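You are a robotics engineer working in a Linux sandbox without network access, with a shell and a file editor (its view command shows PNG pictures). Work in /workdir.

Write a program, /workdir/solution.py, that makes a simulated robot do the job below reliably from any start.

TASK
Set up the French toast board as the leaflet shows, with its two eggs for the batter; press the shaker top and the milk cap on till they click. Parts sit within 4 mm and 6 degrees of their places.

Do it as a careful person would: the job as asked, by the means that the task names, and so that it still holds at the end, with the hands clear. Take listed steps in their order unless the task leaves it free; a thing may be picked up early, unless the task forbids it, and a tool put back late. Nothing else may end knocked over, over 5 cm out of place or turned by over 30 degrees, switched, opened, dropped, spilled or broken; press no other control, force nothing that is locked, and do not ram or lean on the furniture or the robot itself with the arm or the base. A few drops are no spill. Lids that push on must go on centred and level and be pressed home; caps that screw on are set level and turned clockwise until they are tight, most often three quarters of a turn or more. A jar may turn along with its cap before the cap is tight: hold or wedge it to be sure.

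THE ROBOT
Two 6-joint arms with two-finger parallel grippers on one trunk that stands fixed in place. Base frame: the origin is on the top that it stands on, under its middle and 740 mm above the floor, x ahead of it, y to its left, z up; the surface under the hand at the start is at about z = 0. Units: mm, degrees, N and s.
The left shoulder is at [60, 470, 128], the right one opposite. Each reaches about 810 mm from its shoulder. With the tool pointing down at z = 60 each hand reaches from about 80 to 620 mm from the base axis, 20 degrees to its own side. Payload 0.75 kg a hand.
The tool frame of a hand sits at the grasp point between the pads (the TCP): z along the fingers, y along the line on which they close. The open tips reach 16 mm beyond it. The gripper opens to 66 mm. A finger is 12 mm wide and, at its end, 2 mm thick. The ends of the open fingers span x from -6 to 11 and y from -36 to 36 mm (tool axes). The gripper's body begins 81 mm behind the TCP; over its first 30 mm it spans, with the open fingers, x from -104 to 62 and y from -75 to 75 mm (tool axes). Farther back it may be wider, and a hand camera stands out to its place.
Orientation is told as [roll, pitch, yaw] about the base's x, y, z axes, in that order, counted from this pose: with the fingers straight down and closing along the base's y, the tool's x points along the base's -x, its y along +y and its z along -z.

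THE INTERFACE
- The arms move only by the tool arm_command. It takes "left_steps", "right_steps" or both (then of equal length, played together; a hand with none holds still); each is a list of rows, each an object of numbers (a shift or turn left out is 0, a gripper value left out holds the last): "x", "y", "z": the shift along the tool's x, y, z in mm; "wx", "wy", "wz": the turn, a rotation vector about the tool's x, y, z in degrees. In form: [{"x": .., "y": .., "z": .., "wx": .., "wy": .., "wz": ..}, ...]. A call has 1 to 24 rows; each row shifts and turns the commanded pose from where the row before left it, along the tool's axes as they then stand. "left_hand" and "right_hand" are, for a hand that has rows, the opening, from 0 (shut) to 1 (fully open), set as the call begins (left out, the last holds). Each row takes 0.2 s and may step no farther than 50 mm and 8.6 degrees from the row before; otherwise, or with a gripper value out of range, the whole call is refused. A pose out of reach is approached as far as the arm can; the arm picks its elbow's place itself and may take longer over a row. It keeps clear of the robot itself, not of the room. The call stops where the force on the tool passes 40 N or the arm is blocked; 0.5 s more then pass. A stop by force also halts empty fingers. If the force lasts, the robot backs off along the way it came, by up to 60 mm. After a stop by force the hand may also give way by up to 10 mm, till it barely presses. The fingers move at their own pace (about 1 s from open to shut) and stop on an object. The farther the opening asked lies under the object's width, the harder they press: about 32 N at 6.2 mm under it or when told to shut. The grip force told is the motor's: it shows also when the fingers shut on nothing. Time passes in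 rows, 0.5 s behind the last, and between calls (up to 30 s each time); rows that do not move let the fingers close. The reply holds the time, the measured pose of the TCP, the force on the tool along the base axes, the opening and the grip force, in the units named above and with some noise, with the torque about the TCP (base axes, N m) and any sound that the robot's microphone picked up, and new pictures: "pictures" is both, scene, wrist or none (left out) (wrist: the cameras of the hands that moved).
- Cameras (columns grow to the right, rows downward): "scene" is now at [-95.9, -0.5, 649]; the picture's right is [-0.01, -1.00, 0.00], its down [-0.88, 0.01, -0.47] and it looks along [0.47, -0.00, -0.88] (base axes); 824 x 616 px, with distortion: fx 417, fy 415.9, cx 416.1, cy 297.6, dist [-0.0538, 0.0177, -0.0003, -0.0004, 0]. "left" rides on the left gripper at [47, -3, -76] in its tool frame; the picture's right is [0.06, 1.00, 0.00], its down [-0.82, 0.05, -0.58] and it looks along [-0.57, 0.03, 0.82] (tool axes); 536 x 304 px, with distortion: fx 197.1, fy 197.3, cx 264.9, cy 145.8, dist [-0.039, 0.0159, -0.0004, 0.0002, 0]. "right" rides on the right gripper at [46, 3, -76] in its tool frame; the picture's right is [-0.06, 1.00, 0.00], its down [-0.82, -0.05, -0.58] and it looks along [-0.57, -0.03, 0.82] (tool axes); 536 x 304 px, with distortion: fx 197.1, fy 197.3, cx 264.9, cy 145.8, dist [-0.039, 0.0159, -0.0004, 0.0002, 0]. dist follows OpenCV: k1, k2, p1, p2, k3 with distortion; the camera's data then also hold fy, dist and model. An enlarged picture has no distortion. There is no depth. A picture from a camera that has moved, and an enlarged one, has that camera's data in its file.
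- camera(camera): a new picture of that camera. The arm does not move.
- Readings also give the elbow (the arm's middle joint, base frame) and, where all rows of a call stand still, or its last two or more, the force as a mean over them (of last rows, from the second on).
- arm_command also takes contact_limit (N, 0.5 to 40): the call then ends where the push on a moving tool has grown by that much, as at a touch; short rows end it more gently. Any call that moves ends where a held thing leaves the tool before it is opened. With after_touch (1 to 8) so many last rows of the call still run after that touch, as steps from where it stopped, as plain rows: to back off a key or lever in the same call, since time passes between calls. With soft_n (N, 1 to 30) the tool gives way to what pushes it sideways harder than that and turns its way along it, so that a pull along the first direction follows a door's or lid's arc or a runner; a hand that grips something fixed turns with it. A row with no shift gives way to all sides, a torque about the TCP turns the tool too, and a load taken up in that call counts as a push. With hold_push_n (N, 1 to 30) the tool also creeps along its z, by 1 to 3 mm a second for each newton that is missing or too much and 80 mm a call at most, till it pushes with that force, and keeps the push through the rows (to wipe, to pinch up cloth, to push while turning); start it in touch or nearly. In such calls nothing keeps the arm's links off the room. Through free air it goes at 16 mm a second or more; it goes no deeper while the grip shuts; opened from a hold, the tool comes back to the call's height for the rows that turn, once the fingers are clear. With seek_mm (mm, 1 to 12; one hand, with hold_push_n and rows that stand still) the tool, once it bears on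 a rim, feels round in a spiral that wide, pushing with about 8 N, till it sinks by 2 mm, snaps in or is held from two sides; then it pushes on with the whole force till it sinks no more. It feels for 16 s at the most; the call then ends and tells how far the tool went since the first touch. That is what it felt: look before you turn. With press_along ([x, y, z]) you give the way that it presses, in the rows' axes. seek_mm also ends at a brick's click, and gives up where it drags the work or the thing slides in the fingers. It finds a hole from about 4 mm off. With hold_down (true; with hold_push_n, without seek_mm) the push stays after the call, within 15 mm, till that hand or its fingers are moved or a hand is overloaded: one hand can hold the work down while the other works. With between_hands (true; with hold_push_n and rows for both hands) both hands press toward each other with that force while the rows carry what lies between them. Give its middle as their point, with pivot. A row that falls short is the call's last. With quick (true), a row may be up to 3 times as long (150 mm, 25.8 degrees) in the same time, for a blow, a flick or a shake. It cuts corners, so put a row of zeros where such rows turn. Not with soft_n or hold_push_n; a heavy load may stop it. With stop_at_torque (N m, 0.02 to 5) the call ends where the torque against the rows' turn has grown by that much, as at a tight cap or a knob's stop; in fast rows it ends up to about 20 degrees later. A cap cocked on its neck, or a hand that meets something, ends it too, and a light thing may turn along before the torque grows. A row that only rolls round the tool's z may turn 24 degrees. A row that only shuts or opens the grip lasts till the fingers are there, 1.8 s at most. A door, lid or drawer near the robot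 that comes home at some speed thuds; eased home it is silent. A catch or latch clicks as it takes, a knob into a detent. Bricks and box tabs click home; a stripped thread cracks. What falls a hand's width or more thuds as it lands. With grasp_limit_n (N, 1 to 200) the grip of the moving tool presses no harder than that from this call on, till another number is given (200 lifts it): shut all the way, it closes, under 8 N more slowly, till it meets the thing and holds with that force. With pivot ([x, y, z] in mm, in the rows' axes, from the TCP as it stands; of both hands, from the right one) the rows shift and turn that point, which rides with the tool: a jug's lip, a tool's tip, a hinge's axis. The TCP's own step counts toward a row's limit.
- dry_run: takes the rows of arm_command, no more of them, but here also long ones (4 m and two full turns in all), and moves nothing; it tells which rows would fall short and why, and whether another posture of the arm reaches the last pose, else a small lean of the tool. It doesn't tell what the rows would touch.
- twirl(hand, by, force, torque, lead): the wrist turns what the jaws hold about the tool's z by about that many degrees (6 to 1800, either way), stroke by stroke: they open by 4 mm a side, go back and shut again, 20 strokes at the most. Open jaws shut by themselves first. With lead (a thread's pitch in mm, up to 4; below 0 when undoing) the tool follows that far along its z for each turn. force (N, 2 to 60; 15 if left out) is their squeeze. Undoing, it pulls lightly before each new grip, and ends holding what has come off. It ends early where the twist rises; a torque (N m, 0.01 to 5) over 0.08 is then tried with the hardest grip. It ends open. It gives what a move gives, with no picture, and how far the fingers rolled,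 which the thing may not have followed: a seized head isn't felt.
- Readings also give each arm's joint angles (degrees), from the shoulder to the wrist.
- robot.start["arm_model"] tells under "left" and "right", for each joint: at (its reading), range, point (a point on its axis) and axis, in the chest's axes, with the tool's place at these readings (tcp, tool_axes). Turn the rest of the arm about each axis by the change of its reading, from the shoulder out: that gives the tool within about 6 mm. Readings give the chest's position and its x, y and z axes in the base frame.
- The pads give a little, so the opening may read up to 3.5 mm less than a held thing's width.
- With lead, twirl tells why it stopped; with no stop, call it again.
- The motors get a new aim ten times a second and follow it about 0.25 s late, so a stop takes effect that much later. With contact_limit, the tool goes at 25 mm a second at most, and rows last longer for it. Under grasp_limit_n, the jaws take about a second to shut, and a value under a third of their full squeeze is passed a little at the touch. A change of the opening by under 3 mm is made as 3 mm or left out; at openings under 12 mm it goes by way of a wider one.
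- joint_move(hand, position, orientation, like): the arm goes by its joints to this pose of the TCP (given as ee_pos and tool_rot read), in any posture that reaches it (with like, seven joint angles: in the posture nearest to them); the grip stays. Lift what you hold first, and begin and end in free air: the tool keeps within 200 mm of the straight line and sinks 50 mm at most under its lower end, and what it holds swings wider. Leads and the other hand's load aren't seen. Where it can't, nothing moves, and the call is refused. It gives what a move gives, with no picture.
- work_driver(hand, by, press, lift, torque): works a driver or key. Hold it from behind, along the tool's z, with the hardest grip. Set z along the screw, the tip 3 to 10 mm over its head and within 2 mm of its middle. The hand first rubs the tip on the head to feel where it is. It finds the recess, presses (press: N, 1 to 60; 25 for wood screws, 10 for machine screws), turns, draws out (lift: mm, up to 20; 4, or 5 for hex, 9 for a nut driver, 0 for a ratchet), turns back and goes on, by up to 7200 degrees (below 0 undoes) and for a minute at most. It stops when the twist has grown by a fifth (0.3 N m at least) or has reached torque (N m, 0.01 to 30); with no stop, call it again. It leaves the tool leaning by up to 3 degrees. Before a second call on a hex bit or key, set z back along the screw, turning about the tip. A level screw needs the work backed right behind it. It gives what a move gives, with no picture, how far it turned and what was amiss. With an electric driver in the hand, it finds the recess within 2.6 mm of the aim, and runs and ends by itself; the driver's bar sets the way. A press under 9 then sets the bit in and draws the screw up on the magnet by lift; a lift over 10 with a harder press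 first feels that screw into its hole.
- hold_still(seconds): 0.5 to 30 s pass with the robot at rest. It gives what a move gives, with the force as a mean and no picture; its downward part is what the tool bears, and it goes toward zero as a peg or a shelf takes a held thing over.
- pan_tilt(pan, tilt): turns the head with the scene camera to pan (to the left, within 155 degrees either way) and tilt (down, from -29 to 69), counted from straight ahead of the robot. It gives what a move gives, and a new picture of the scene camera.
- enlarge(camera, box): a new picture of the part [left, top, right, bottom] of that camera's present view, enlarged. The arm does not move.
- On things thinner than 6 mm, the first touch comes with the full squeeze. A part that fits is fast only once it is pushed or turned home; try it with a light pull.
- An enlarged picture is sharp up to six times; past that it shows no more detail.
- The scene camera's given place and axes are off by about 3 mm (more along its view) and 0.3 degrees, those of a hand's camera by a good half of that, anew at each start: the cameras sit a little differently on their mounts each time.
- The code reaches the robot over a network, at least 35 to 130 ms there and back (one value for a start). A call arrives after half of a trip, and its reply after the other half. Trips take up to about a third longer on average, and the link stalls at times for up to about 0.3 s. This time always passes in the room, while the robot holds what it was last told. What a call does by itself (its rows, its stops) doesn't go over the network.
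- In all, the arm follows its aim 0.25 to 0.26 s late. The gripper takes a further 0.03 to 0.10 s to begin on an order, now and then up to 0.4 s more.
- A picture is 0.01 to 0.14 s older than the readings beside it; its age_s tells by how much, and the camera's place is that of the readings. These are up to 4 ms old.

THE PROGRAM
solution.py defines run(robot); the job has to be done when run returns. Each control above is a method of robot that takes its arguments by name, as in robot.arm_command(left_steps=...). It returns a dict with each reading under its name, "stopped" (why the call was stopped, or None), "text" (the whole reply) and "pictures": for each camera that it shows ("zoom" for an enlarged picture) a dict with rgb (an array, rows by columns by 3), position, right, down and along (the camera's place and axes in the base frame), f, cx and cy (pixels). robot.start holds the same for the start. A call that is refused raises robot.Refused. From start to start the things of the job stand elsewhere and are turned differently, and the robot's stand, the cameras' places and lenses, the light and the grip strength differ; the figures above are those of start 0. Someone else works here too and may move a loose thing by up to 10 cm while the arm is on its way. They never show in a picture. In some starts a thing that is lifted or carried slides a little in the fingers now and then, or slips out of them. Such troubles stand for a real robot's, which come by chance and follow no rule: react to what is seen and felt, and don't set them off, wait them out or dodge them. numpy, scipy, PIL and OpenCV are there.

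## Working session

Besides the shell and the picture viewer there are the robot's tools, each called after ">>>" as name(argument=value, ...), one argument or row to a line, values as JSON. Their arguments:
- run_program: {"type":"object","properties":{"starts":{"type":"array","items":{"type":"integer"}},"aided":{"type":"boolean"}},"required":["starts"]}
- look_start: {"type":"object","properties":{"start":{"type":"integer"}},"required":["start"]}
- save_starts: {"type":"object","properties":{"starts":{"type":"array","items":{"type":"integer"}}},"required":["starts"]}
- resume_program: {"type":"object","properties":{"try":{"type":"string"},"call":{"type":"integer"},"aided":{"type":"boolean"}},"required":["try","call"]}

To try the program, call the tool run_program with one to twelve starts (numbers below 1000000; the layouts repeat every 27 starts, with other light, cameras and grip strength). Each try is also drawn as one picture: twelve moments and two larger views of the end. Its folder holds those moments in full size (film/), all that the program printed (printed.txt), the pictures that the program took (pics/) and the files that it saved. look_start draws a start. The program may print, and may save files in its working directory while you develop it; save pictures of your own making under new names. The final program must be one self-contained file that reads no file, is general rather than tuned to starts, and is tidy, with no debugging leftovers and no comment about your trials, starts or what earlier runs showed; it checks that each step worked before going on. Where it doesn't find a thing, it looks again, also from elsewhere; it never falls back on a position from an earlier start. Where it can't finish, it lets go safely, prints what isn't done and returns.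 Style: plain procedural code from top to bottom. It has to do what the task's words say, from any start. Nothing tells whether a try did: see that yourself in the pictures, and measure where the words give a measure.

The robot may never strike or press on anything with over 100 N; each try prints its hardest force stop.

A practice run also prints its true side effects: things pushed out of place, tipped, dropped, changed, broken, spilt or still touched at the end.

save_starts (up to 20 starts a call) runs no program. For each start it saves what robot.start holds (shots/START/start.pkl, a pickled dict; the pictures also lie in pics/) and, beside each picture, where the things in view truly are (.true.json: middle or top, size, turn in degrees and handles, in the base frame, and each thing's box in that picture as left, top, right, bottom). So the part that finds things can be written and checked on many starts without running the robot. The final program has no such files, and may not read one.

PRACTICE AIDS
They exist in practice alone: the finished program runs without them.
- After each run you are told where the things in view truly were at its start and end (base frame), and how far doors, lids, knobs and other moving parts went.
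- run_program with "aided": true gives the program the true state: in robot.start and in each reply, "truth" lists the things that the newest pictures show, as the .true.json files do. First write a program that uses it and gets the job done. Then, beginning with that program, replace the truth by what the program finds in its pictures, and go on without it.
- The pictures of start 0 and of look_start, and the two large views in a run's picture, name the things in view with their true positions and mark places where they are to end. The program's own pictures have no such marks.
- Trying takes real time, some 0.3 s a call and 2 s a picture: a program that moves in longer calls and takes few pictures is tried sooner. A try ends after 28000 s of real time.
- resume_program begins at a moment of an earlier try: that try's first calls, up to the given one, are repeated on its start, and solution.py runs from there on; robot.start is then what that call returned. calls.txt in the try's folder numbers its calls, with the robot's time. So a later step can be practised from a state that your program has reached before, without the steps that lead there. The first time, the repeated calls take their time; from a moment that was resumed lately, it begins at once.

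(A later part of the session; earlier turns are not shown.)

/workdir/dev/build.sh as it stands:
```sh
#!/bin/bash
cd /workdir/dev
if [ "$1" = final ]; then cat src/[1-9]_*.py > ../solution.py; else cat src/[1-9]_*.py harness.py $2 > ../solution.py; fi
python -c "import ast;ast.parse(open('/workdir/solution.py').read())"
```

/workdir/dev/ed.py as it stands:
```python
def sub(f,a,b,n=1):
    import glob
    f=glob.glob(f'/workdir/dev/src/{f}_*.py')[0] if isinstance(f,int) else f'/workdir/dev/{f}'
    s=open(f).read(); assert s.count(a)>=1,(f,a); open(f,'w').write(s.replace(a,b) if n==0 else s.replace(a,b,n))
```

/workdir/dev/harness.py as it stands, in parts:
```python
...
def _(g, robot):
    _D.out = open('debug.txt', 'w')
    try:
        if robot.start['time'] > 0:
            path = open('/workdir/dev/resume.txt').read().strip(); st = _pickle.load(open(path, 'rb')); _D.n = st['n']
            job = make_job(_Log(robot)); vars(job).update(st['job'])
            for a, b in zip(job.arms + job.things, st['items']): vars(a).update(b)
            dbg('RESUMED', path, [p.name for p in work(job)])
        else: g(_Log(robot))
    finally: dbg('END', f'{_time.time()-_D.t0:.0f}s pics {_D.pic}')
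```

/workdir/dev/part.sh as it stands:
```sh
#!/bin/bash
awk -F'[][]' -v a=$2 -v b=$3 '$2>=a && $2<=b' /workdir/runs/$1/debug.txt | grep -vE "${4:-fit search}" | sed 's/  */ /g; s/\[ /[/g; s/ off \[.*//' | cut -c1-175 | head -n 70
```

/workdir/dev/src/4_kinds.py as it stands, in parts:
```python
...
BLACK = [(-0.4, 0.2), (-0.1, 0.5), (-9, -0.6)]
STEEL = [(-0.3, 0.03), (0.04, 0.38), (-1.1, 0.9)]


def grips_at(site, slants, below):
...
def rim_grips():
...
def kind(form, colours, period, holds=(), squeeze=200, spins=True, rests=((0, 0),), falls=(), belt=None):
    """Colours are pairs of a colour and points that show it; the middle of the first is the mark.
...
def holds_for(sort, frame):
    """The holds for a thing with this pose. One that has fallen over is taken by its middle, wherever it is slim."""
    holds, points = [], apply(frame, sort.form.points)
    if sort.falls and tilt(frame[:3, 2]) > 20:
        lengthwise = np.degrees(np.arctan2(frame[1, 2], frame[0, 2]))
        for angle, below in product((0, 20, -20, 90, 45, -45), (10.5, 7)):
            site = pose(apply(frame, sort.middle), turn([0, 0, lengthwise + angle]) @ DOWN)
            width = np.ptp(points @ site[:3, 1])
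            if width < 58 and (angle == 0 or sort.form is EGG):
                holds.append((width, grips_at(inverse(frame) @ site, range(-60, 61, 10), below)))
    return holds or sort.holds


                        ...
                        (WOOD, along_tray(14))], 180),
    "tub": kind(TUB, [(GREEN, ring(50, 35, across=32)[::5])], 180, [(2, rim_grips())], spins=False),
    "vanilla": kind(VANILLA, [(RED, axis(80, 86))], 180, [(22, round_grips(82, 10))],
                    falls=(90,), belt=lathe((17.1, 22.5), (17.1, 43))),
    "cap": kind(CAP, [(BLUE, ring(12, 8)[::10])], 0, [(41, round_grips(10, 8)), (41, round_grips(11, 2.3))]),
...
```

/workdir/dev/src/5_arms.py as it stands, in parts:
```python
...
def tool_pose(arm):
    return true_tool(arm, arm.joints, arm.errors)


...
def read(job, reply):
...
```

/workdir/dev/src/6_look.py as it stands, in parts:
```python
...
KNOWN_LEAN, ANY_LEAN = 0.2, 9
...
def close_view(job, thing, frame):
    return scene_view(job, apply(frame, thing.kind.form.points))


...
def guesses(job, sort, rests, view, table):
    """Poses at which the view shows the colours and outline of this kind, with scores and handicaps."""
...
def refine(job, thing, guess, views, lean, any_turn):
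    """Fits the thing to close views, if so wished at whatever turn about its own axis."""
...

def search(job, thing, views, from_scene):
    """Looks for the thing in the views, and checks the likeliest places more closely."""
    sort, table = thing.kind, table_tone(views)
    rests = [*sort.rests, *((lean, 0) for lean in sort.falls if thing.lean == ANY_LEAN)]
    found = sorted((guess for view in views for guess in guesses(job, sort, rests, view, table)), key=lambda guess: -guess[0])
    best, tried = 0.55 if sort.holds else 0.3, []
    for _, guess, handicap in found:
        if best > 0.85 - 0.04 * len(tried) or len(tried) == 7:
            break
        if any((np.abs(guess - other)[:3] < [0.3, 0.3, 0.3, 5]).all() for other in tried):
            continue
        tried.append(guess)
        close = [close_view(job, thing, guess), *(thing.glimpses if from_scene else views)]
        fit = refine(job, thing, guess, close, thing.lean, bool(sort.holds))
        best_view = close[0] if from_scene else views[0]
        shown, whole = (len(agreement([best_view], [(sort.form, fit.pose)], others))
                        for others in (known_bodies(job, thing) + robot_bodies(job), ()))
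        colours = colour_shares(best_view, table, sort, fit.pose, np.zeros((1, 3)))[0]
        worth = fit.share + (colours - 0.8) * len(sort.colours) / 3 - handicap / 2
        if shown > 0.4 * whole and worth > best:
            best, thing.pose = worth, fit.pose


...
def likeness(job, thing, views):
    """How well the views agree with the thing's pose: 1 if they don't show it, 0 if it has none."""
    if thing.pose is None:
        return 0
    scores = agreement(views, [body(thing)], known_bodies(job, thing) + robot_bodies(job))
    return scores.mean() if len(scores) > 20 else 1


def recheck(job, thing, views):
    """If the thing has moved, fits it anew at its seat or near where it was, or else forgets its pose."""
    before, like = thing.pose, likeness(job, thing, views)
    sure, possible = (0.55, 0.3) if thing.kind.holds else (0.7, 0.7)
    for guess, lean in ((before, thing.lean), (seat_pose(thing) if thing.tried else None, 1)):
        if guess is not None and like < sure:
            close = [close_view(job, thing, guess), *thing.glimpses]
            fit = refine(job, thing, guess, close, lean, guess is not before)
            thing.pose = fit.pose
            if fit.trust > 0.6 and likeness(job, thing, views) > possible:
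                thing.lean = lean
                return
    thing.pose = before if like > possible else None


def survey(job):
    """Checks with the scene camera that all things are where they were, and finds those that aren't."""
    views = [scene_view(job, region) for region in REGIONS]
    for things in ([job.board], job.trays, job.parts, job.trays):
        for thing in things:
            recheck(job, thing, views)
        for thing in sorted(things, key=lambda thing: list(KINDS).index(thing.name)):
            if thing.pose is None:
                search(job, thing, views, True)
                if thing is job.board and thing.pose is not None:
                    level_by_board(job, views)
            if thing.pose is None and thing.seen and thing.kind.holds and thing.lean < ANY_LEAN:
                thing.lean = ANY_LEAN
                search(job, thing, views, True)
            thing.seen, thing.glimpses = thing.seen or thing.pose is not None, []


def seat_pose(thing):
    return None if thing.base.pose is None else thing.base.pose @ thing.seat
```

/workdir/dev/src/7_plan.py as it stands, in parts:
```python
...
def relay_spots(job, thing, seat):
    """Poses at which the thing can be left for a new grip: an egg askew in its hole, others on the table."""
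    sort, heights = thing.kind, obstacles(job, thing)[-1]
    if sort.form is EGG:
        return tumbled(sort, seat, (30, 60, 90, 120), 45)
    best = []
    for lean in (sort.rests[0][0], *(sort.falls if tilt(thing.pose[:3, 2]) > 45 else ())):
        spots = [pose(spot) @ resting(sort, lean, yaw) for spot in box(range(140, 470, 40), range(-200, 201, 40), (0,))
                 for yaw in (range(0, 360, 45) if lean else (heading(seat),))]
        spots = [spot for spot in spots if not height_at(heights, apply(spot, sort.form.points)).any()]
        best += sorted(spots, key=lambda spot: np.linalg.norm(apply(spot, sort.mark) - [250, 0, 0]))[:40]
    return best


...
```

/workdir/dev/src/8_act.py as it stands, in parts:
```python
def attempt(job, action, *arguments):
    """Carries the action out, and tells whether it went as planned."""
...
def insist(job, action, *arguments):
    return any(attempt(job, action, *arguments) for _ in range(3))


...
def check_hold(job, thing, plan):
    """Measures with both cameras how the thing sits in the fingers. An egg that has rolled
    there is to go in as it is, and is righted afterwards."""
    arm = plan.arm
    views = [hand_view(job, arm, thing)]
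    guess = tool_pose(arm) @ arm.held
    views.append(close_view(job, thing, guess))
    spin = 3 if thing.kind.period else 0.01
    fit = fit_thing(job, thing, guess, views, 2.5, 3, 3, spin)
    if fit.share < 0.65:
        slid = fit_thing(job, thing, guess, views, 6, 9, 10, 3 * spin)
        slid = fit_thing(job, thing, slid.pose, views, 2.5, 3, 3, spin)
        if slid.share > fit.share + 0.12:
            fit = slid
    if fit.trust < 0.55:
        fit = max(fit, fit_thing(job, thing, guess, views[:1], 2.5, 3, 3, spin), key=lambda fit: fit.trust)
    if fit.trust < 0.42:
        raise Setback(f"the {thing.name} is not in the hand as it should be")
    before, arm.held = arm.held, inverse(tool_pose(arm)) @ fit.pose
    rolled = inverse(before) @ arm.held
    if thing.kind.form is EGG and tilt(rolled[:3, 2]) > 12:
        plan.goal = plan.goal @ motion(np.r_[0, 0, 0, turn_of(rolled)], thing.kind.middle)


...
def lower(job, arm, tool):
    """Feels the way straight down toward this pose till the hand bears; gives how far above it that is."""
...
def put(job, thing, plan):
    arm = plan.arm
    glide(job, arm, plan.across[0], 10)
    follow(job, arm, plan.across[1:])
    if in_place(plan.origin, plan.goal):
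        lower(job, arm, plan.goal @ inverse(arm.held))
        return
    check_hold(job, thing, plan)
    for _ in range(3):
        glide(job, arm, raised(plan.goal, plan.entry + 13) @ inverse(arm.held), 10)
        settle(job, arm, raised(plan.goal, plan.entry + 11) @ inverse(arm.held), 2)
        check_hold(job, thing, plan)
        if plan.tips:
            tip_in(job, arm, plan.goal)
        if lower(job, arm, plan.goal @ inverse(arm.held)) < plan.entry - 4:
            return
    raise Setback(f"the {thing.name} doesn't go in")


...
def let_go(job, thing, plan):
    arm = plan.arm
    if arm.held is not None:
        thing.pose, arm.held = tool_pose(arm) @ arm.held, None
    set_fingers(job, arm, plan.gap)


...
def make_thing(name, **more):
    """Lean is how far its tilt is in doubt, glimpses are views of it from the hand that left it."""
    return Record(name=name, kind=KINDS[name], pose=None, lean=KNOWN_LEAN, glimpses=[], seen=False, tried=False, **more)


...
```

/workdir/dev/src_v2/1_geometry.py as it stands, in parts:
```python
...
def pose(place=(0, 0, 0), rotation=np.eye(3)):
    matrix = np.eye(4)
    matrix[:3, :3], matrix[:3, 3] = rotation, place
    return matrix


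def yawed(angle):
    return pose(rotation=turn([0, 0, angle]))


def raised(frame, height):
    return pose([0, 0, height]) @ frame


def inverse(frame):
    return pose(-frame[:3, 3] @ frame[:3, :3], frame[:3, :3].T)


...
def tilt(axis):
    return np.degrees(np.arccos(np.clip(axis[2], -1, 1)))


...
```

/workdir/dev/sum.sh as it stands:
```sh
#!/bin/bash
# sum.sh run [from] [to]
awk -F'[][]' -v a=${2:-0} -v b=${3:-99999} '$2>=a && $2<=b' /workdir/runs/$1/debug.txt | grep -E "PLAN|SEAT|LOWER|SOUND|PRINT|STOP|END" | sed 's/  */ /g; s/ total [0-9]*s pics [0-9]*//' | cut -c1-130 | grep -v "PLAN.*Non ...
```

View /workdir/runs/025_start47/film.png

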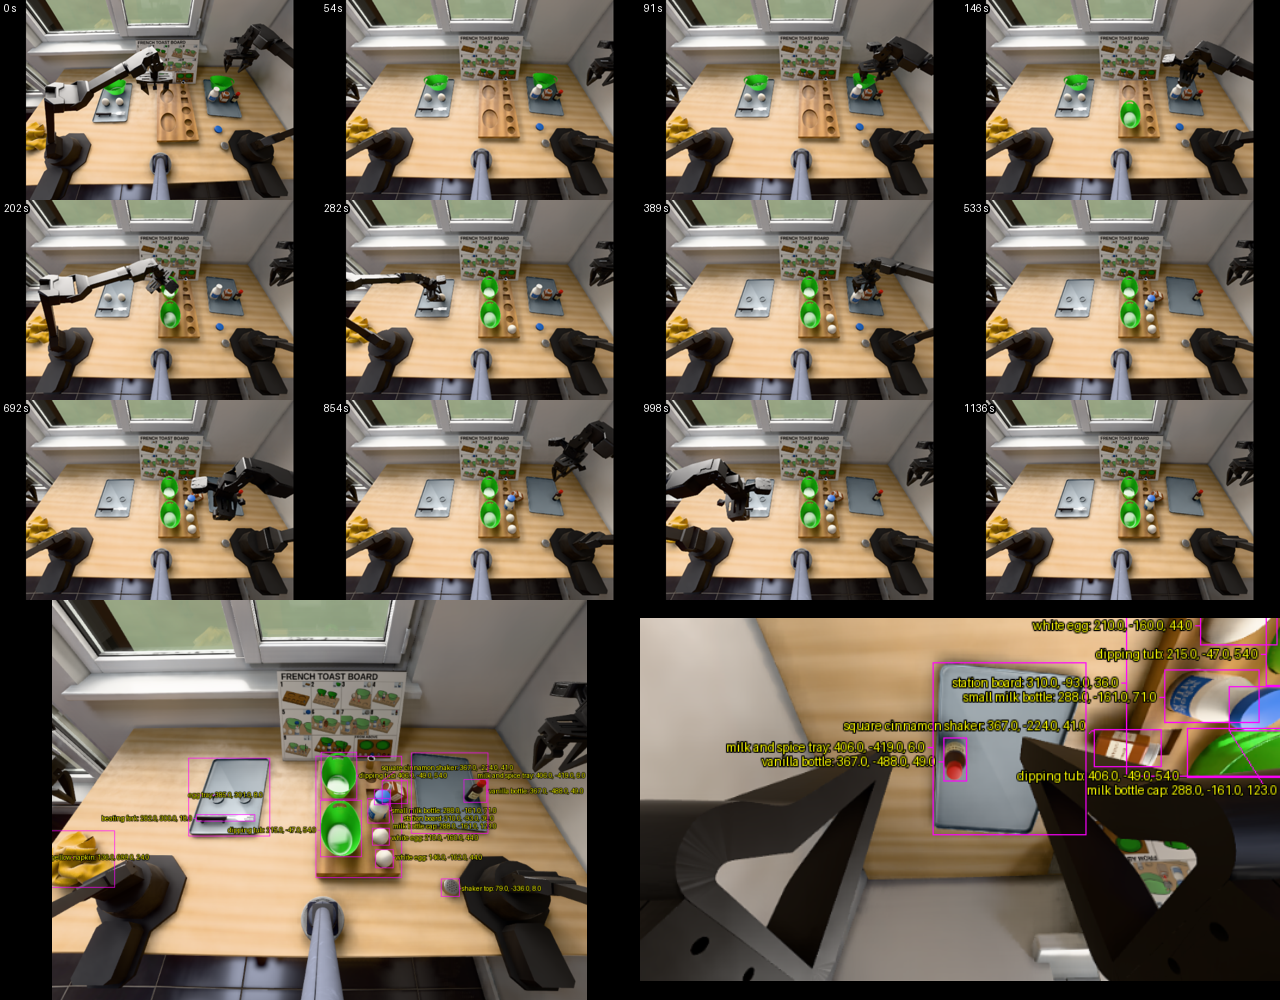

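```bash
cd /workdir/dev; ./part.sh 025_start34 765 850 "cal | go " | cut -c1-160 | head -36; ./part.sh 025_start47 441 462 "cal | go " | cut -c1-160 | head -20
```

```text
[765] PLAN fork left gap 36.6 tilt 28 q [43. 6. 131. -26. 66. -32.] -> [41. 57. 43. 59. 67. -89.] 1.2s total 1169s pics 218
[766] fingers (36.6,) gap 36.9 force 0.1
[771] fit spot fork 2 share 0.48/0.63 n 468 d [-0.4 -0. -3. -0.3 -0.1 -0. ] [268.8 433. 15.1] yaw -79.5 tilt 89.7 | e-t [-3. 0.2 -2.4] yaw 3.0 tilt 90 z 9.0
[771] PRINT Setback: the fork is not where it was
[772] fingers (36.6,) gap 36.9 force 0.1
[782] fit search fork 2 share 0.77/0.88 n 479 d [-0.6 -0.3 -1.2 -0. -0. 0.7] [267.7 433.7 17.3] yaw -71.2 tilt 90.0 | e-t [-4. 0.8 -0.7] yaw 3.0 tilt 90 z 9.0
[782] fit search fork 2 share 0.80/0.86 n 479 d [0. -0. -0. -0. 0. 0.1] [267.6 433.6 17.2] yaw 3.2 tilt 89.9 | e-t [-3.9 0.8 -0.6] yaw 3.0 tilt 90 z 9.0
[782] SURVEY boa 0.83 tra 0.91 tra 0.84 tub 0.97 tub 0.95 egg 0.97 egg 0.97 mil 0.81 cap 0.95 sha 0.60 top 0.80 van 0.56 for 0.00 tra 0.91 tra 0.84
[784] PLAN fork left gap 36.6 tilt 28 q [42. 7. 129. -24. 67. -35.] -> [41. 57. 43. 59. 67. -89.] 1.7s total 1199s pics 225
[785] fingers (36.6,) gap 36.9 force 0.1
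[790] fit spot fork 2 share 0.70/0.76 n 473 d [0.6 0.3 -1.3 -0.4 0.1 -0.2] [268.4 433.9 15.7] yaw 1.2 tilt 89.5 | e-t [-3.4 1.1 -1.6] yaw 3.0 tilt 90 z 9.0
[794] fit spot fork 1 share 0.89/0.91 n 138 d [0.4 -0.7 0.9 -0.1 0. -0.1] [268.9 433.2 16.6] yaw 0.8 tilt 89.5 | e-t [-3.1 0.3 -0.7] yaw 3.0 tilt 90 z 9.0
[797] fit spot fork 1 share 0.69/0.62 n 130 d [0.3 -1.4 -0.2 -0.1 -0. 0.1] [269.1 431.8 16.4] yaw 0.7 tilt 89.4 | e-t [-2.7 -1.1 -0.8] yaw 3.0 tilt 90 z 9.0
[799] fingers (0, 200) gap 13.2 force 32.8
[805] fit check_hold fork 2 share 0.65/0.53 n 380 d [0.6 3.3 0.7 1.4 0.1 -4. ] [452. -67.5 87.9] yaw -97.5 tilt 1.0 | e-t [-2.2 0.6 -0.1] yaw -96.0 tilt 1 z 88.
[813] fit check_hold fork 2 share 0.61/0.56 n 384 d [0.1 1. -0.5 -0.4 -0.2 -3.5] [447. -69.7 80.9] yaw -97.0 tilt 0.2 | e-t [-2.1 1.5 -1.1] yaw -92.0 tilt 0 z 8
[813] fit check_hold fork 2 share 0.45/0.46 n 382 d [0.1 1.1 -5.3 -0.3 -0.2 -3.6] [447. -69.6 76.1] yaw -97.1 tilt 0.2 | e-t [-2.2 1.6 -5.9] yaw -92.0 tilt 0 z 
[813] fit check_hold fork 2 share 0.44/0.44 n 380 d [-0.1 -0.5 -1.3 -0.2 0.1 0.1] [446.8 -70.3 74.8] yaw -97.1 tilt 0.4 | e-t [-2.2 1.3 -7.2] yaw -92.0 tilt 0 z
[829] LOWER 14.0
[830] fingers (36.6,) gap 36.3 force 0.0
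[836] fit measure fork 2 share 0.44/0.36 n 331 d [0.3 0.5 -1.2 -1.2 0.5 1.6] [446.2 -71.7 44.3] yaw -91.9 tilt 1.4 | e-t [-3.1 2.4 14.3] yaw -84.0 tilt 0 z 30.0
[840] fit recheck fork 2 share 0.22/0.33 n 245 d [-4.2 0.9 -0.8 -2.6 -0.4 0.8] [442.9 -72.5 29.5] yaw -2.7 tilt 2.6 | e-t [-7.8 3.5 -0.6] yaw -84.0 tilt 0 z 30.
[841] fit search fork 2 share 0.38/0.33 n 275 d [-1.1 -1.1 0.2 -2.1 10.6 -1.1] [502.5 -469.9 20.6] yaw -169.5 tilt 93.0 | e-t [61.1 -310.4 -102.1] yaw -84.0 til
[841] fit search fork 2 share 0.42/0.34 n 297 d [0.6 -0.4 0.7 3.3 1.4 -0.5] [502.7 -470.3 18.8] yaw 173.8 tilt 89.9 | e-t [62. -310.8 -99. ] yaw -84.0 tilt 0 z 
[842] fit search fork 2 share 0.28/0.22 n 277 d [0.5 1.7 1.5 -3.5 18.9 2.1] [529.2 261.8 21.3] yaw -168.4 tilt 92.8 | e-t [73.9 421.6 -101. ] yaw -84.0 tilt 0 z
[842] fit search fork 2 share 0.43/0.27 n 280 d [0.6 -0.2 0.3 0.8 22.8 -0.3] [530.1 261.6 19.8] yaw -175.7 tilt 90.5 | e-t [74.2 421.4 -99. ] yaw -84.0 tilt 0 z
[843] fit search fork 2 share 0.31/0.25 n 253 d [-1.7 0.9 -3.4 1.5 4.8 4.1] [511.5 -279.1 15.7] yaw 165.0 tilt 91.4 | e-t [63.1 -295.1 -104.5] yaw -84.0 tilt 0 
[843] fit search fork 2 share 0.40/0.31 n 289 d [0.5 -0.2 0.4 -3.3 1.1 0.6] [511.5 -279.4 13.5] yaw 3.4 tilt 88.1 | e-t [64.1 -295.3 -101.6] yaw -84.0 tilt 0 z 
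[844] fit search fork 2 share 0.28/0.21 n 284 d [-1.9 1. -2. -0.5 14.7 -3.9] [520.2 273. 15.1] yaw -179.9 tilt 89.4 | e-t [66.2 432.9 -101.9] yaw -84.0 tilt 0 z
[844] fit search fork 2 share 0.38/0.22 n 282 d [0.2 0.1 0.1 -0.7 1.2 -0. ] [520.3 273.1 15.8] yaw -177.4 tilt 90.0 | e-t [66.4 433. -102.3] yaw -84.0 tilt 0 z 
[845] fit search fork 2 share 0.22/0.14 n 287 d [-3.2 2.9 -2.1 -1.2 16.5 -1.3] [508.4 433.5 16.5] yaw -176.4 tilt 91.0 | e-t [69. 418.2 -103. ] yaw -84.0 tilt 0
[846] fit search fork 2 share 0.21/0.38 n 374 d [-1.6 0.5 -0.6 -2.5 -3.4 10.3] [38.3 30.1 16.2] yaw -31.4 tilt 93.6 | e-t [-499.6 100.8 -107.3] yaw -84.0 tilt 0
[846] fit search fork 2 share 0.20/0.37 n 376 d [-0.3 0.2 -0. 0.1 -0.9 -0. ] [37.9 30.3 16.9] yaw -168.6 tilt 94.5 | e-t [-499.8 101. -108. ] yaw -84.0 tilt 0 z
[847] fit search fork 2 share 0.16/0.14 n 281 d [-0.5 -3. 1.1 4.5 -3.7 -0.6] [402.3 -277.6 17.7] yaw 50.0 tilt 93.4 | e-t [-135.2 -198.6 -105.5] yaw -84.0 tilt 
[847] SURVEY boa 0.80 tra 0.91 tra 0.84 tub 0.97 tub 0.95 egg 0.97 egg 0.97 mil 0.81 cap 0.95 sha 0.59 top 0.82 van 0.55 for 0.00 tra 0.91 tra 0.84
[441] PRINT Setback: dropped on purpose
[442] fingers (56,) gap 56.2 force 0.0
[451] fit search shaker 2 share 0.29/0.31 n 289 d [0. 3.9 -2.4 -2.1 15.8 0.1] [323.8 -182.6 30.6] yaw 75.9 tilt 16.0 | e-t [-32.5 42.8 27.6] yaw -90.0 tilt 53 z
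[451] fit search shaker 2 share 0.28/0.26 n 325 d [2.2 1.4 -0.6 -3.8 9.3 -0.3] [315.2 -185.4 34.3] yaw 85.3 tilt 25.8 | e-t [-35.1 42.4 28.9] yaw -90.0 tilt 53 
[452] fit search shaker 2 share 0.38/0.43 n 369 d [0.9 0.8 1.1 -1.3 13.6 7.1] [625. -160.2 5.9] yaw -171.1 tilt 76.9 | e-t [220. 69.4 -26.2] yaw -90.0 tilt 53 z
[452] fit search shaker 2 share 0.39/0.43 n 373 d [1.1 -0.1 0.9 -0.3 -1.5 0.1] [626.6 -160.2 8.6] yaw -168.5 tilt 78.5 | e-t [221.3 69.4 -24.5] yaw -90.0 tilt 5
[453] fit search shaker 2 share 0.36/0.35 n 371 d [5.2 -0.7 6.4 -1.9 11.4 7.2] [617.9 -158.6 14. ] yaw -167.1 tilt 79.2 | e-t [212.5 70.9 -19.6] yaw -90.0 tilt 
[453] fit search shaker 2 share 0.38/0.42 n 374 d [1.1 -0.1 0.8 -0.1 -0.4 0.1] [619.1 -158.7 15.4] yaw -165.9 tilt 79.7 | e-t [213.6 70.8 -18.5] yaw -90.0 tilt 
[454] fit search shaker 2 share 0.22/0.21 n 286 d [5.1 15.8 0.1 -14.2 14.1 -9.8] [347.8 -216.9 43.6] yaw -139.6 tilt 108.7 | e-t [16.2 19.2 -10.1] yaw -90.0 til
[455] fit search shaker 2 share 0.21/0.26 n 381 d [-10.2 4.9 -13.2 -2.2 -6. -1.3] [466.2 -169.9 17.5] yaw 73.7 tilt 6.4 | e-t [95.1 55.6 15.8] yaw -90.0 tilt 53
[456] fit search shaker 2 share 0.25/0.27 n 368 d [0.1 -8.7 2.6 -17.4 -38.3 9.6] [546.7 -241.4 20.7] yaw 33.4 tilt 42.0 | e-t [154.7 -8.6 9.1] yaw -90.0 tilt 53
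[456] fit search shaker 2 share 0.34/0.34 n 380 d [2.1 5.7 -0. -3.2 4.9 2.6] [544.9 -236.9 18. ] yaw 80.0 tilt 38.6 | e-t [155.1 -3.5 7.9] yaw -90.0 tilt 53 z 0
[457] fit search shaker 2 share 0.33/0.40 n 176 d [-0.9 3.2 -2.2 -10.6 7.6 -4.4] [440.9 -150.9 2.7] yaw -127.8 tilt 77.0 | e-t [52.2 41.3 -29.4] yaw -90.0 tilt 
[457] fit search shaker 2 share 0.34/0.45 n 193 d [0.4 -0.2 0.4 -0.8 -2.5 -1. ] [443. -152.1 4.1] yaw -70.9 tilt 77.8 | e-t [53.4 40.7 -28.6] yaw -90.0 tilt 53 
[457] SURVEY boa 0.80 tra 0.86 tra 0.86 tub 0.95 tub 0.93 egg 0.97 egg 0.95 mil 0.82 cap 0.89 sha 0.00 top 0.78 van 0.73 for 0.71 tra 0.86 tra 0.86
[461] fit search shaker 1 share 0.34/0.38 n 194 d [-6. -3.6 -4.4 3.4 -7.1 -3.3] [348.8 -186.7 26.6] yaw 57.0 tilt 7.9 | e-t [-23.1 35.1 24.7] yaw -90.0 tilt 53 
[461] fit search shaker 1 share 0.34/0.21 n 213 d [0.2 0.7 -0.1 -0. 0.9 -1.9] [348.1 -186.4 26.4] yaw 73.1 tilt 7.1 | e-t [-23.3 35.7 24.6] yaw -90.0 tilt 53 z 
[462] fit search shaker 1 share 0.35/0.38 n 290 d [4.4 -2.6 6.2 5. 11.5 -0.8] [617.9 -169.2 11.8] yaw 155.9 tilt 77.6 | e-t [213.7 65.2 -20.7] yaw -90.0 tilt 53
[462] fit search shaker 1 share 0.40/0.45 n 296 d [1.1 -0.3 0.9 -0.4 0.2 0.9] [619.2 -168.6 12.7] yaw -105.8 tilt 77.5 | e-t [214.9 65.2 -19.8] yaw -90.0 tilt 5
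```

```bash
cd /workdir/dev; cat > e.py <<'E'
from ed import sub
sub(4,"falls=(90,)","falls=TOPPLED",0)
sub(4,"[(2, rim_grips())], spins=False),","[(2, rim_grips())],\n                spins=False, falls=(20,)),")
sub(4,'''STEEL = [(-0.3, 0.03), (0.04, 0.38), (-1.1, 0.9)]
''','''STEEL = [(-0.3, 0.03), (0.04, 0.38), (-1.1, 0.9)]
TOPPLED = (25, 55, 90)
''')
sub(4,'''    if sort.falls and tilt(frame[:3, 2]) > 20:''','''    if sort.falls and tilt(frame[:3, 2]) > 20:''')
sub(4,"    return holds or sort.holds\n","    return [*holds, *sort.holds]\n")
sub(7,"*(sort.falls if tilt(thing.pose[:3, 2]) > 45 else ()))","*(sort.falls[-1:] if tilt(thing.pose[:3, 2]) > 45 else ()))")
sub(6,'''    found = sorted((guess for view in views for guess in guesses(job, sort, rests, view, table)), key=lambda guess: -guess[0])
    best, tried = 0.55 if sort.holds else 0.3, []
    for _, guess, handicap in found:
        if best > 0.85 - 0.04 * len(tried) or len(tried) == 7:
''','''    found = [guess for view in views for guess in guesses(job, sort, rests, view, table)]
    found.sort(key=lambda guess: strayed(thing, guess[1]) / 1500 - guess[0])
    best, tried = 0.55 if sort.holds else 0.3, []
    for _, guess, handicap in found:
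        if best > 0.85 - 0.04 * len(tried) or len(tried) == 7 + 5 * (thing.lean == ANY_LEAN):
''')
sub(6,'''def search(job''','''def strayed(thing, frame):
    """How far this pose is from where the thing was last known to be."""
    return 0 if thing.last is None else np.linalg.norm((frame - thing.last)[:2, 3])


def search(job''')
sub(6,"thing.pose is None and thing.seen and thing.kind.holds","thing.pose is None and thing.last is not None and thing.kind.holds")
sub(6,'''            thing.seen, thing.glimpses = thing.seen or thing.pose is not None, []
''','''            thing.last, thing.glimpses = thing.last if thing.pose is None else thing.pose, []
''')
sub(8,"seen=False","last=None")
s=open('src/6_look.py').read()
a=s.index('def recheck('); b=s.index('def survey')
s=s[:a]+'''def recheck(job, thing, views):
    """If the thing has moved, fits it anew near where it was or at its seat, or else forgets its pose."""
    before, like = thing.pose, likeness(job, thing, views)
    sure, possible = (0.55, 0.3) if thing.kind.holds else (0.7, 0.7)
    if like >= sure:
        return
    places = [] if before is None else [(before, thing.lean)]
    if thing.tried and seat_pose(thing) is not None:
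        turns = range(0, thing.kind.period if thing.kind.spins else 0, 45)
        places += [(seat_pose(thing) @ yawed(angle), 1) for angle in turns or (0,)]
    for guess, lean in places:
        fit = refine(job, thing, guess, [close_view(job, thing, guess), *thing.glimpses], lean, guess is not before)
        thing.pose = fit.pose
        if fit.trust > 0.6 and likeness(job, thing, views) > possible:
            thing.lean = lean
            return
    thing.pose = before if like > possible else None


'''+s[b:]
open('src/6_look.py','w').write(s)
sub(8,'''        if lower(job, arm, plan.goal @ inverse(arm.held)) < plan.entry - 4:
            return
''','''        plan.fall = lower(job, arm, plan.goal @ inverse(arm.held))
        if plan.fall < plan.entry - 4:
            return
''')
sub(8,'''    arm = plan.arm
    if arm.held is not None:
        thing.pose, arm.held = tool_pose(arm) @ arm.held, None
''','''    arm = plan.arm
    thing.last = tool_pose(arm)
    if arm.held is not None:
        thing.pose, arm.held = tool_pose(arm) @ arm.held, None
''')
E
python e.py; sed -n '/^def put(/,/^def push_home/p' src/8_act.py
```

```text
def put(job, thing, plan):
    arm = plan.arm
    glide(job, arm, plan.across[0], 10)
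    follow(job, arm, plan.across[1:])
    if in_place(plan.origin, plan.goal):
        lower(job, arm, plan.goal @ inverse(arm.held))
        return
    check_hold(job, thing, plan)
    for _ in range(3):
        glide(job, arm, raised(plan.goal, plan.entry + 13) @ inverse(arm.held), 10)
        settle(job, arm, raised(plan.goal, plan.entry + 11) @ inverse(arm.held), 2)
        check_hold(job, thing, plan)
        if plan.tips:
            tip_in(job, arm, plan.goal)
        plan.fall = lower(job, arm, plan.goal @ inverse(arm.held))
        if plan.fall < plan.entry - 4:
            return
    raise Setback(f"the {thing.name} doesn't go in")


def put_back(job, plan):
    arm = plan.arm
    if arm.held is None:
        return
    nearest = min(range(len(plan.across)), key=lambda k: np.abs(plan.across[k] - tool_pose(arm)).max())
    glide(job, arm, plan.across[nearest], 10)
    follow(job, arm, plan.across[nearest::-1])
    glide(job, arm, raised(plan.origin, 20) @ inverse(arm.held), 8)
    lower(job, arm, plan.origin @ inverse(arm.held))


def let_go(job, thing, plan):
    arm = plan.arm
    thing.last = tool_pose(arm)
    if arm.held is not None:
        thing.pose, arm.held = tool_pose(arm) @ arm.held, None
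    set_fingers(job, arm, plan.gap)


def withdraw(job, arm, thing):
    """Takes the empty hand out from among the things, looks back at this one, and parks."""
    tool, there = tool_pose(arm), [] if thing.pose is None else [body(thing)]
    way = way_out(arm, tool, hand_wire(arm.gap), obstacles(job, thing), there)
    for waypoint in way or [raised(tool, np.clip(260 - tool[2, 3], 0, 150))]:
        glide(job, arm, waypoint, 10)
    thing.glimpses = [hand_view(job, arm, thing)]
    park(job, arm)


def move(job, thing):
    seat = seat_pose(thing)
    plan = plan_move(job, thing, thing.pose, seat)
    if plan is None and in_place(thing.pose, seat):
        raise Setback(f"there is no way to turn the {thing.name} in its place")
    plan = plan or plan_relay(job, thing, seat)
    if plan is None:
        thing.pose = None
        raise Setback(f"there is no way to bring the {thing.name} to its place")
    clicks = job.clicks
    if attempt(job, pick, thing, plan) and attempt(job, put, thing, plan):
        thing.tried, thing.clicked = True, job.clicks > clicks
    else:
        thing.failures.append(plan.origin @ plan.grip)
        insist(job, put_back, plan)
    let_go(job, thing, plan)
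    insist(job, withdraw, plan.arm, thing)
    measure(job, thing)


def push_home(job, lid, plan):
```

```bash
cd /workdir/dev; cat > e.py <<'E'
from ed import sub
sub(8,'''        plan.fall = lower(job, arm, plan.goal @ inverse(arm.held))
        if plan.fall < plan.entry - 4:
''','''        if lower(job, arm, plan.goal @ inverse(arm.held)) < plan.entry - 4:
''')
sub(8,'''    if attempt(job, pick, thing, plan) and attempt(job, put, thing, plan):
        thing.tried, thing.clicked = True, job.clicks > clicks
    else:
        thing.failures.append(plan.origin @ plan.grip)
        insist(job, put_back, plan)
    let_go(job, thing, plan)
''','''    if attempt(job, pick, thing, plan) and attempt(job, put, thing, plan):
        let_go(job, thing, plan)
        thing.pose = raised(thing.pose, min((plan.goal - thing.pose)[2, 3] + 1, 0))
        thing.tried, thing.clicked = True, job.clicks > clicks
    else:
        thing.failures.append(plan.origin @ plan.grip)
        insist(job, put_back, plan)
        let_go(job, thing, plan)
''')
sub('harness.py',"for a, b in zip(job.arms + job.things, st['items']): vars(a).update(b)","for a, b in zip(job.arms + job.things, st['items']): vars(a).update(b)\n            for t in job.things: t.attempts = min(getattr(t, 'attempts', 0), 1); t.last = (t.pose if t.last is None else t.last)\n            exec(open('/workdir/dev/resume_extra.txt').read())")
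E
python e.py; ./build.sh dev x_drop.py; ls ../runs/025_start47/state* ../runs/025_start34/state8*; echo /workdir/runs/025_start47/state457.pkl > resume.txt; echo "job.parts[6].last = pose([369,-240,0])" > resume_extra.txt; sed -n 455,459p ../runs/025_start47/calls.txt
```

```text
../runs/025_start34/state847.pkl
../runs/025_start47/state1043.pkl
../runs/025_start47/state114.pkl
../runs/025_start47/state1142.pkl
../runs/025_start47/state168.pkl
../runs/025_start47/state217.pkl
../runs/025_start47/state266.pkl
../runs/025_start47/state301.pkl
../runs/025_start47/state348.pkl
../runs/025_start47/state392.pkl
../runs/025_start47/state422.pkl
../runs/025_start47/state457.pkl
../runs/025_start47/state555.pkl
../runs/025_start47/state652.pkl
../runs/025_start47/state66.pkl
../runs/025_start47/state749.pkl
../runs/025_start47/state847.pkl
../runs/025_start47/state945.pkl
455 532.1 s enlarge
456 532.4 s enlarge
457 533.1 s enlarge
458 533.8 s enlarge
459 533.9 s enlarge
```

>>> resume_program(
  try="025_start47",
  call=457,
  aided=true,
)

```text
start 47: the program ran to its end; ended at 906 s after 359 calls; force stops 0; side effects: none; picture: runs/026_start47/film.png
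truly, at the start (base frame, mm): station board middle [310.0, -93.0, 36.0], turned 0.0 degrees; dipping tub middle [473.0, 302.0, 42.0], turned -89.0 degrees; dipping tub middle [494.0, -431.0, 42.0], turned -98.0 degrees; white egg middle [360.0, 346.0, 32.0], turned -89.0 degrees; white egg middle [361.0, 256.0, 32.0], turned -89.0 degrees; small milk bottle middle [386.0, -347.0, 59.0], turned -98.0 degrees; square cinnamon shaker middle [376.0, -421.0, 44.0], turned -98.0 degrees; vanilla bottle middle [367.0, -488.0, 49.0], turned -98.0 degrees; beating fork middle [281.0, 300.0, 18.0], turned -179.0 degrees; milk bottle cap middle [173.0, -332.0, 6.0], turned 2.0 degrees; shaker top middle [79.0, -336.0, 8.0], turned 46.0 degrees; milk and spice tray middle [406.0, -419.0, 6.0], turned -98.0 degrees; egg tray middle [385.0, 301.0, 8.0], turned -89.0 degrees; french toast board leaflet middle [630.0, -60.0, 133.0], turned -90.0 degrees
truly, at the end (base frame, mm): station board middle [310.0, -93.0, 36.0], turned 0.0 degrees; dipping tub middle [406.0, -49.0, 54.0], turned -180.0 degrees; dipping tub middle [215.0, -47.0, 54.0], turned 0.0 degrees; white egg middle [146.0, -162.0, 44.0], turned -120.0 degrees; white egg middle [210.0, -160.0, 44.0], turned -105.0 degrees; small milk bottle middle [288.0, -161.0, 71.0], turned 0.0 degrees; square cinnamon shaker middle [364.0, -161.0, 56.0], turned -90.0 degrees; vanilla bottle middle [428.0, -161.0, 61.0], turned 0.0 degrees; beating fork middle [482.0, -163.0, 118.0], turned 0.0 degrees; milk bottle cap middle [288.0, -161.0, 123.0], turned 30.0 degrees; shaker top middle [364.0, -161.0, 91.0], turned -75.0 degrees; yellow napkin middle [136.0, 699.0, 24.0], its own corners [[103.0, 729.0, 1.0], [124.0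, 581.0, 5.0], [165.0, 725.0, 59.0], [144.0, 823.0, -11.0]], 22% lying open; milk and spice tray middle [406.0, -419.0, 6.0], turned -98.0 degrees; egg tray middle [385.0, 301.0, 8.0], turned -89.0 degrees
```

```bash
cd /workdir/dev; ./sum.sh 026_start47 | head -24; ./part.sh 026_start47 457 490 "cal | go " | cut -c1-150 | head -14; for r in 025_start52 025_start60 025_start66 025_start72 025_start34; do echo $r; grep -E "PRINT|PLAN|SEAT" ../runs/$r/debug.txt | grep -v None | grep -A4 -E "DROP|lost" | grep -v "on purpose" | sed 's/  */ /g; s/ q .*//' | cut -c1-80 | tr '\n' ';'; echo; done
```

```text
[471] PLAN shaker right gap 63.88791480301535 tilt 0 q [ 38. 16. 105. 0. 60. -52.] -> [ 25. 15. 122. 78. 48. -125.] 1.1s
[509] LOWER 0.6
[520] SEAT shaker [ 0.2 0.2 0.5 -0. -0. 90.2] True False
[522] PLAN top right gap 61.4 tilt 22 q [ 78. -7. 147. 1. 63. 1.] -> [34. 20. 89. 22. 76. 72.] 0.9s
[558] LOWER 1.2
[568] SEAT top [ 0.3 0.4 1.3 -0.9 -1.2 149.6] True False
[582] LOWER -0.3
[592] SOUND snap F [-0.6, 0.9, -0.1] [-1.5, -0.8, 22.8]
[602] SEAT top [ 0.5 0.5 0.3 -1.3 -1.4 149.5] True True
[604] PLAN vanilla right gap 44 tilt 0 q [ -3. -3. 120. 0. 63. -41.] -> [ 40. 27. 76. 0. 78. -96.] 1.9s
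[639] LOWER 0.7
[650] SEAT vanilla [ -0.1 -0. 1.1 -0.3 -0.2 179.7] True False
[652] PLAN fork left gap 36.6 tilt 16 q [ 38. 7. 125. -10. 65. -46.] -> [56. 32. 87. 12. 72. 51.] 2.4s
[654] PLAN fork left gap 36.6 tilt 16 q [ 38. 6. 126. -10. 65. 134.] -> [ 66. 17. 112. -10. 39. 28.] 2.0s
[656] PLAN fork left gap 36.6 tilt 16 q [ 38. 7. 125. -10. 65. -46.] -> [ 71. 22. 104. -19. 53. -97.] 1.9s
[693] LOWER 1.3
[705] SEAT fork [-181.2 241.9 -23.2 0.2 -89.9 -0.3] False False
[707] PLAN fork right gap 36.6 tilt 52 q [ 88. 53. 61. -55. 74. 108.] -> [ 49. 25. 90. -42. 56. -95.] 1.4s
[743] LOWER 38.5
[771] LOWER 2.4
[783] SEAT fork [ -0.3 -0.7 0.7 0.3 0.4 164. ] False False
[785] PLAN fork right gap 32 tilt 22 q [ 30. 23. 66. 15. 76. -46.] -> [ 29. 26. 61. 19. 83. -63.] 0.7s
[805] LOWER -1.2
[816] SEAT fork [ -1.4 -1.3 1.1 -0.5 0.2 179.6] True False
[461] fit search shaker 1 share 0.29/0.27 n 223 d [-3.8 0.1 -3.3 -0.7 -16.8 6. ] [359.6 -186.6 30. ] yaw 67.0 tilt 16.8 | e-t [-18.8 37.3 26.8] yaw -9
[461] fit search shaker 1 share 0.30/0.30 n 211 d [-1.2 -3.3 0.2 -2.6 12. 1.2] [344. -192.7 27.5] yaw 94.5 tilt 5.3 | e-t [-26.3 32.7 25.8] yaw -90.0 
[462] fit search shaker 1 share 0.49/0.54 n 305 d [1.5 -0.6 -0.6 3.6 -0.2 1.6] [352.2 -248.8 41. ] yaw 91.3 tilt 51.4 | e-t [-15.8 6. 24.6] yaw -90.0 
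[462] fit search shaker 1 share 0.50/0.57 n 304 d [0.2 -0.1 -0.3 -0. 0. -0. ] [352.4 -248.9 40.7] yaw 91.4 tilt 51.4 | e-t [-15.5 5.9 24.3] yaw -90.0 
[463] fit search shaker 1 share 0.83/0.85 n 298 d [-4.2 2.2 -2. 1.2 -0.5 13.4] [373.4 -262.8 11.6] yaw 87.9 tilt 53.7 | e-t [7.2 -6.9 -6. ] yaw -90.0 
[463] fit search shaker 1 share 0.82/0.82 n 296 d [-0.5 0.2 0.5 0. -0. 0.2] [373.1 -262.5 12.1] yaw 88.1 tilt 53.7 | e-t [6.8 -6.7 -5.5] yaw -90.0 til
[464] fit search shaker 1 share 0.35/0.43 n 199 d [-4.5 -3. -2.3 -3.1 -6. -7.7] [321.5 -175.7 32.1] yaw -37.4 tilt 18.3 | e-t [-36. 40.3 28.6] yaw -90
[464] fit search shaker 1 share 0.35/0.47 n 189 d [-0.3 -0.9 -0. 0.8 -1.2 0.3] [322.5 -175.7 32. ] yaw -30.4 tilt 18.0 | e-t [-35.7 39.8 28.6] yaw -90
[464] SURVEY boa 0.80 tra 0.86 tra 0.86 tub 0.95 tub 0.92 egg 0.97 egg 0.95 mil 0.81 cap 0.89 sha 0.00 top 0.78 van 0.74 for 0.70 tra 0.86 tra 0.86
[469] fit look_closer shaker 2 share 0.92/0.89 n 470 d [-5. 2.7 6.7 0.5 0. 0.7] [368.8 -259.5 18.2] yaw 88.8 tilt 53.2 | e-t [2.1 -3.8 0.9] yaw -90.0 
[469] fit look_closer shaker 2 share 0.91/0.89 n 470 d [-0.1 0.1 0.2 0. -0. 0. ] [368.7 -259.4 18.4] yaw 88.8 tilt 53.1 | e-t [2. -3.8 1.1] yaw -90.0 
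[471] PLAN shaker right gap 63.88791480301535 tilt 0 q [38. 16. 105. 0. 60. -52.] -> [25. 15. 122. 78. 48. -125.] 1.1s total 493s pics 10
[472] fingers (np.float64(63.88791480301535),) gap 63.5 force 0.2
[476] fit spot shaker 2 share 0.83/0.79 n 458 d [0.1 -0.1 -0.2 -0. -0. 0.1] [368.9 -259.5 18.2] yaw 88.8 tilt 53.2 | e-t [2.1 -3.9 0.9] yaw -90.0 tilt
025_start52
[185] PRINT DROP egg 0.44816132106870454 0 [480. 333. 29.];[203] PLAN egg left gap 66 tilt 12;[254] SEAT egg [ 0.7 -0.2 0.2 0.1 0.1 164.9] True False;[256] PLAN egg left gap 66 tilt 0;--;[463] PRINT DROP shaker 0.2397257144349573 0 [ 364. -290. 30.];[487] PLAN shaker right gap 56 tilt 32;[539] SEAT shaker [ 0.5 0.7 0.7 0.2 0.1 -89.7] True False;[541] PLAN top right gap 61.4 tilt 22;--;[639] PRINT DROP vanilla 0.13263219815291363 22 [ 383. -420. 33.];[657] PLAN vanilla right gap 56.172823636182216 tilt 60;[677] PRINT Setback: the right hand has lost its hold;[695] PLAN vanilla right gap 56.15968722298368 tilt 60;[759] PRINT Setback: the vanilla doesn't go in;[789] PLAN vanilla right gap 56.1573015821547 tilt 50;[839] SEAT vanilla [ 1.1 1. 0.1 0.2 -0.1 -60.1] False False;
025_start60
[178] PRINT DROP egg 0.3319402650313957 0 [321. 354. 27.];[199] PLAN egg left gap 66 tilt 30;[247] SEAT egg [ -0.4 0.9 -0. -0.2 0.1 104.9] True False;[249] PLAN egg left gap 66 tilt 12;--;[316] PRINT Setback: the right hand has lost its hold;[331] PLAN milk left gap 66 tilt 40;[387] SEAT milk [ 1. 0.1 -0.3 0.3 -0.3 -178.5] True False;[389] PLAN cap right gap 63 tilt 22;[437] SEAT cap [ -0.1 -0.2 0.6 0.1 0.5 165. ] True False;--;[635] PRINT DROP vanilla 0.403651965793775 22 [ 245. -329. 36.];[662] PLAN vanilla right gap 45.19812165618043 tilt 40;[708] SEAT vanilla [ -0.5 0.2 0. 0.1 0.1 -30.9] False False;[710] PLAN vanilla right gap 44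 tilt 0;
025_start66
[186] PRINT DROP egg 0.4330936585568914 22 [385. 400. 30.];[204] PLAN egg left gap 66 tilt 30;[251] SEAT egg [-5.8 2.5 2.4 11.4 18.3 11.7] False False;[253] PLAN egg left gap 66 tilt 20;--;[374] PRINT DROP milk 0.3792708240030047 22 [ 413. -160. 36.];[393] PLAN milk right gap 57 tilt 32;[445] SEAT milk [ 0.8 0.3 -0.1 0.1 -0.2 0.5] True False;[447] PLAN cap right gap 63 tilt 32;--;[687] PRINT DROP vanilla 0.1591823682599082 22 [ 346. -354. 33.];[705] PLAN vanilla right gap 44 tilt 12;[755] SEAT vanilla [-0.5 0.3 0.1 -0.1 0.3 -0.4] True False;[757] PLAN fork left gap 36.6 tilt 39;
025_start72
[185] PRINT DROP egg 0.4644370661280622 0 [453. 301. 30.];[204] PLAN egg left gap 66 tilt 11;[251] SEAT egg [ -0.2 -0.3 0.4 0.5 0.8 -149.9] True False;[253] PLAN egg left gap 66 tilt 0;--;[320] PRINT DROP milk 0.36820022657396523 0 [ 413. -142. 29.];[338] PLAN milk right gap 57 tilt 22;[387] SEAT milk [ 0.1 0.1 0.3 -0.2 0.5 -179.8] True False;[389] PLAN cap right gap 63 tilt 22;--;[518] PRINT DROP shaker 0.3592525176970053 22 [ 375. -210. 30.];[545] PLAN shaker left gap 56 tilt 54;[600] SEAT shaker [ -0.7 -0.3 -0. -0.2 0.3 -89.7] True False;[602] PLAN top left gap 61.4 tilt 22;
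025_start34
[192] PRINT DROP egg 0.23844433928186676 22 [303. 367. 40.];[213] PLAN egg left gap 66 tilt 40;[270] SEAT egg [-22.6 -13.5 25.4 -45.8 70.2 -3.5] False False;[272] PLAN egg right gap 66 tilt 10;--;[517] PRINT DROP shaker 0.2617380117768834 22 [ 372. -345. 31.];[535] PLAN shaker right gap 56 tilt 0;[591] SEAT shaker [ 0.1 -0.3 0.4 -0.6 -0. -0. ] True False;[593] PLAN top right gap 61.4 tilt 12;--;[695] PRINT DROP vanilla 0.20801365809644295 22 [ 352. -456. 34.];[713] PLAN vanilla right gap 44 tilt 11;[763] SEAT vanilla [ 1.7 0.8 0.2 1.7 0.7 -179.8] True False;[765] PLAN fork left gap 36.6 tilt 28;
```

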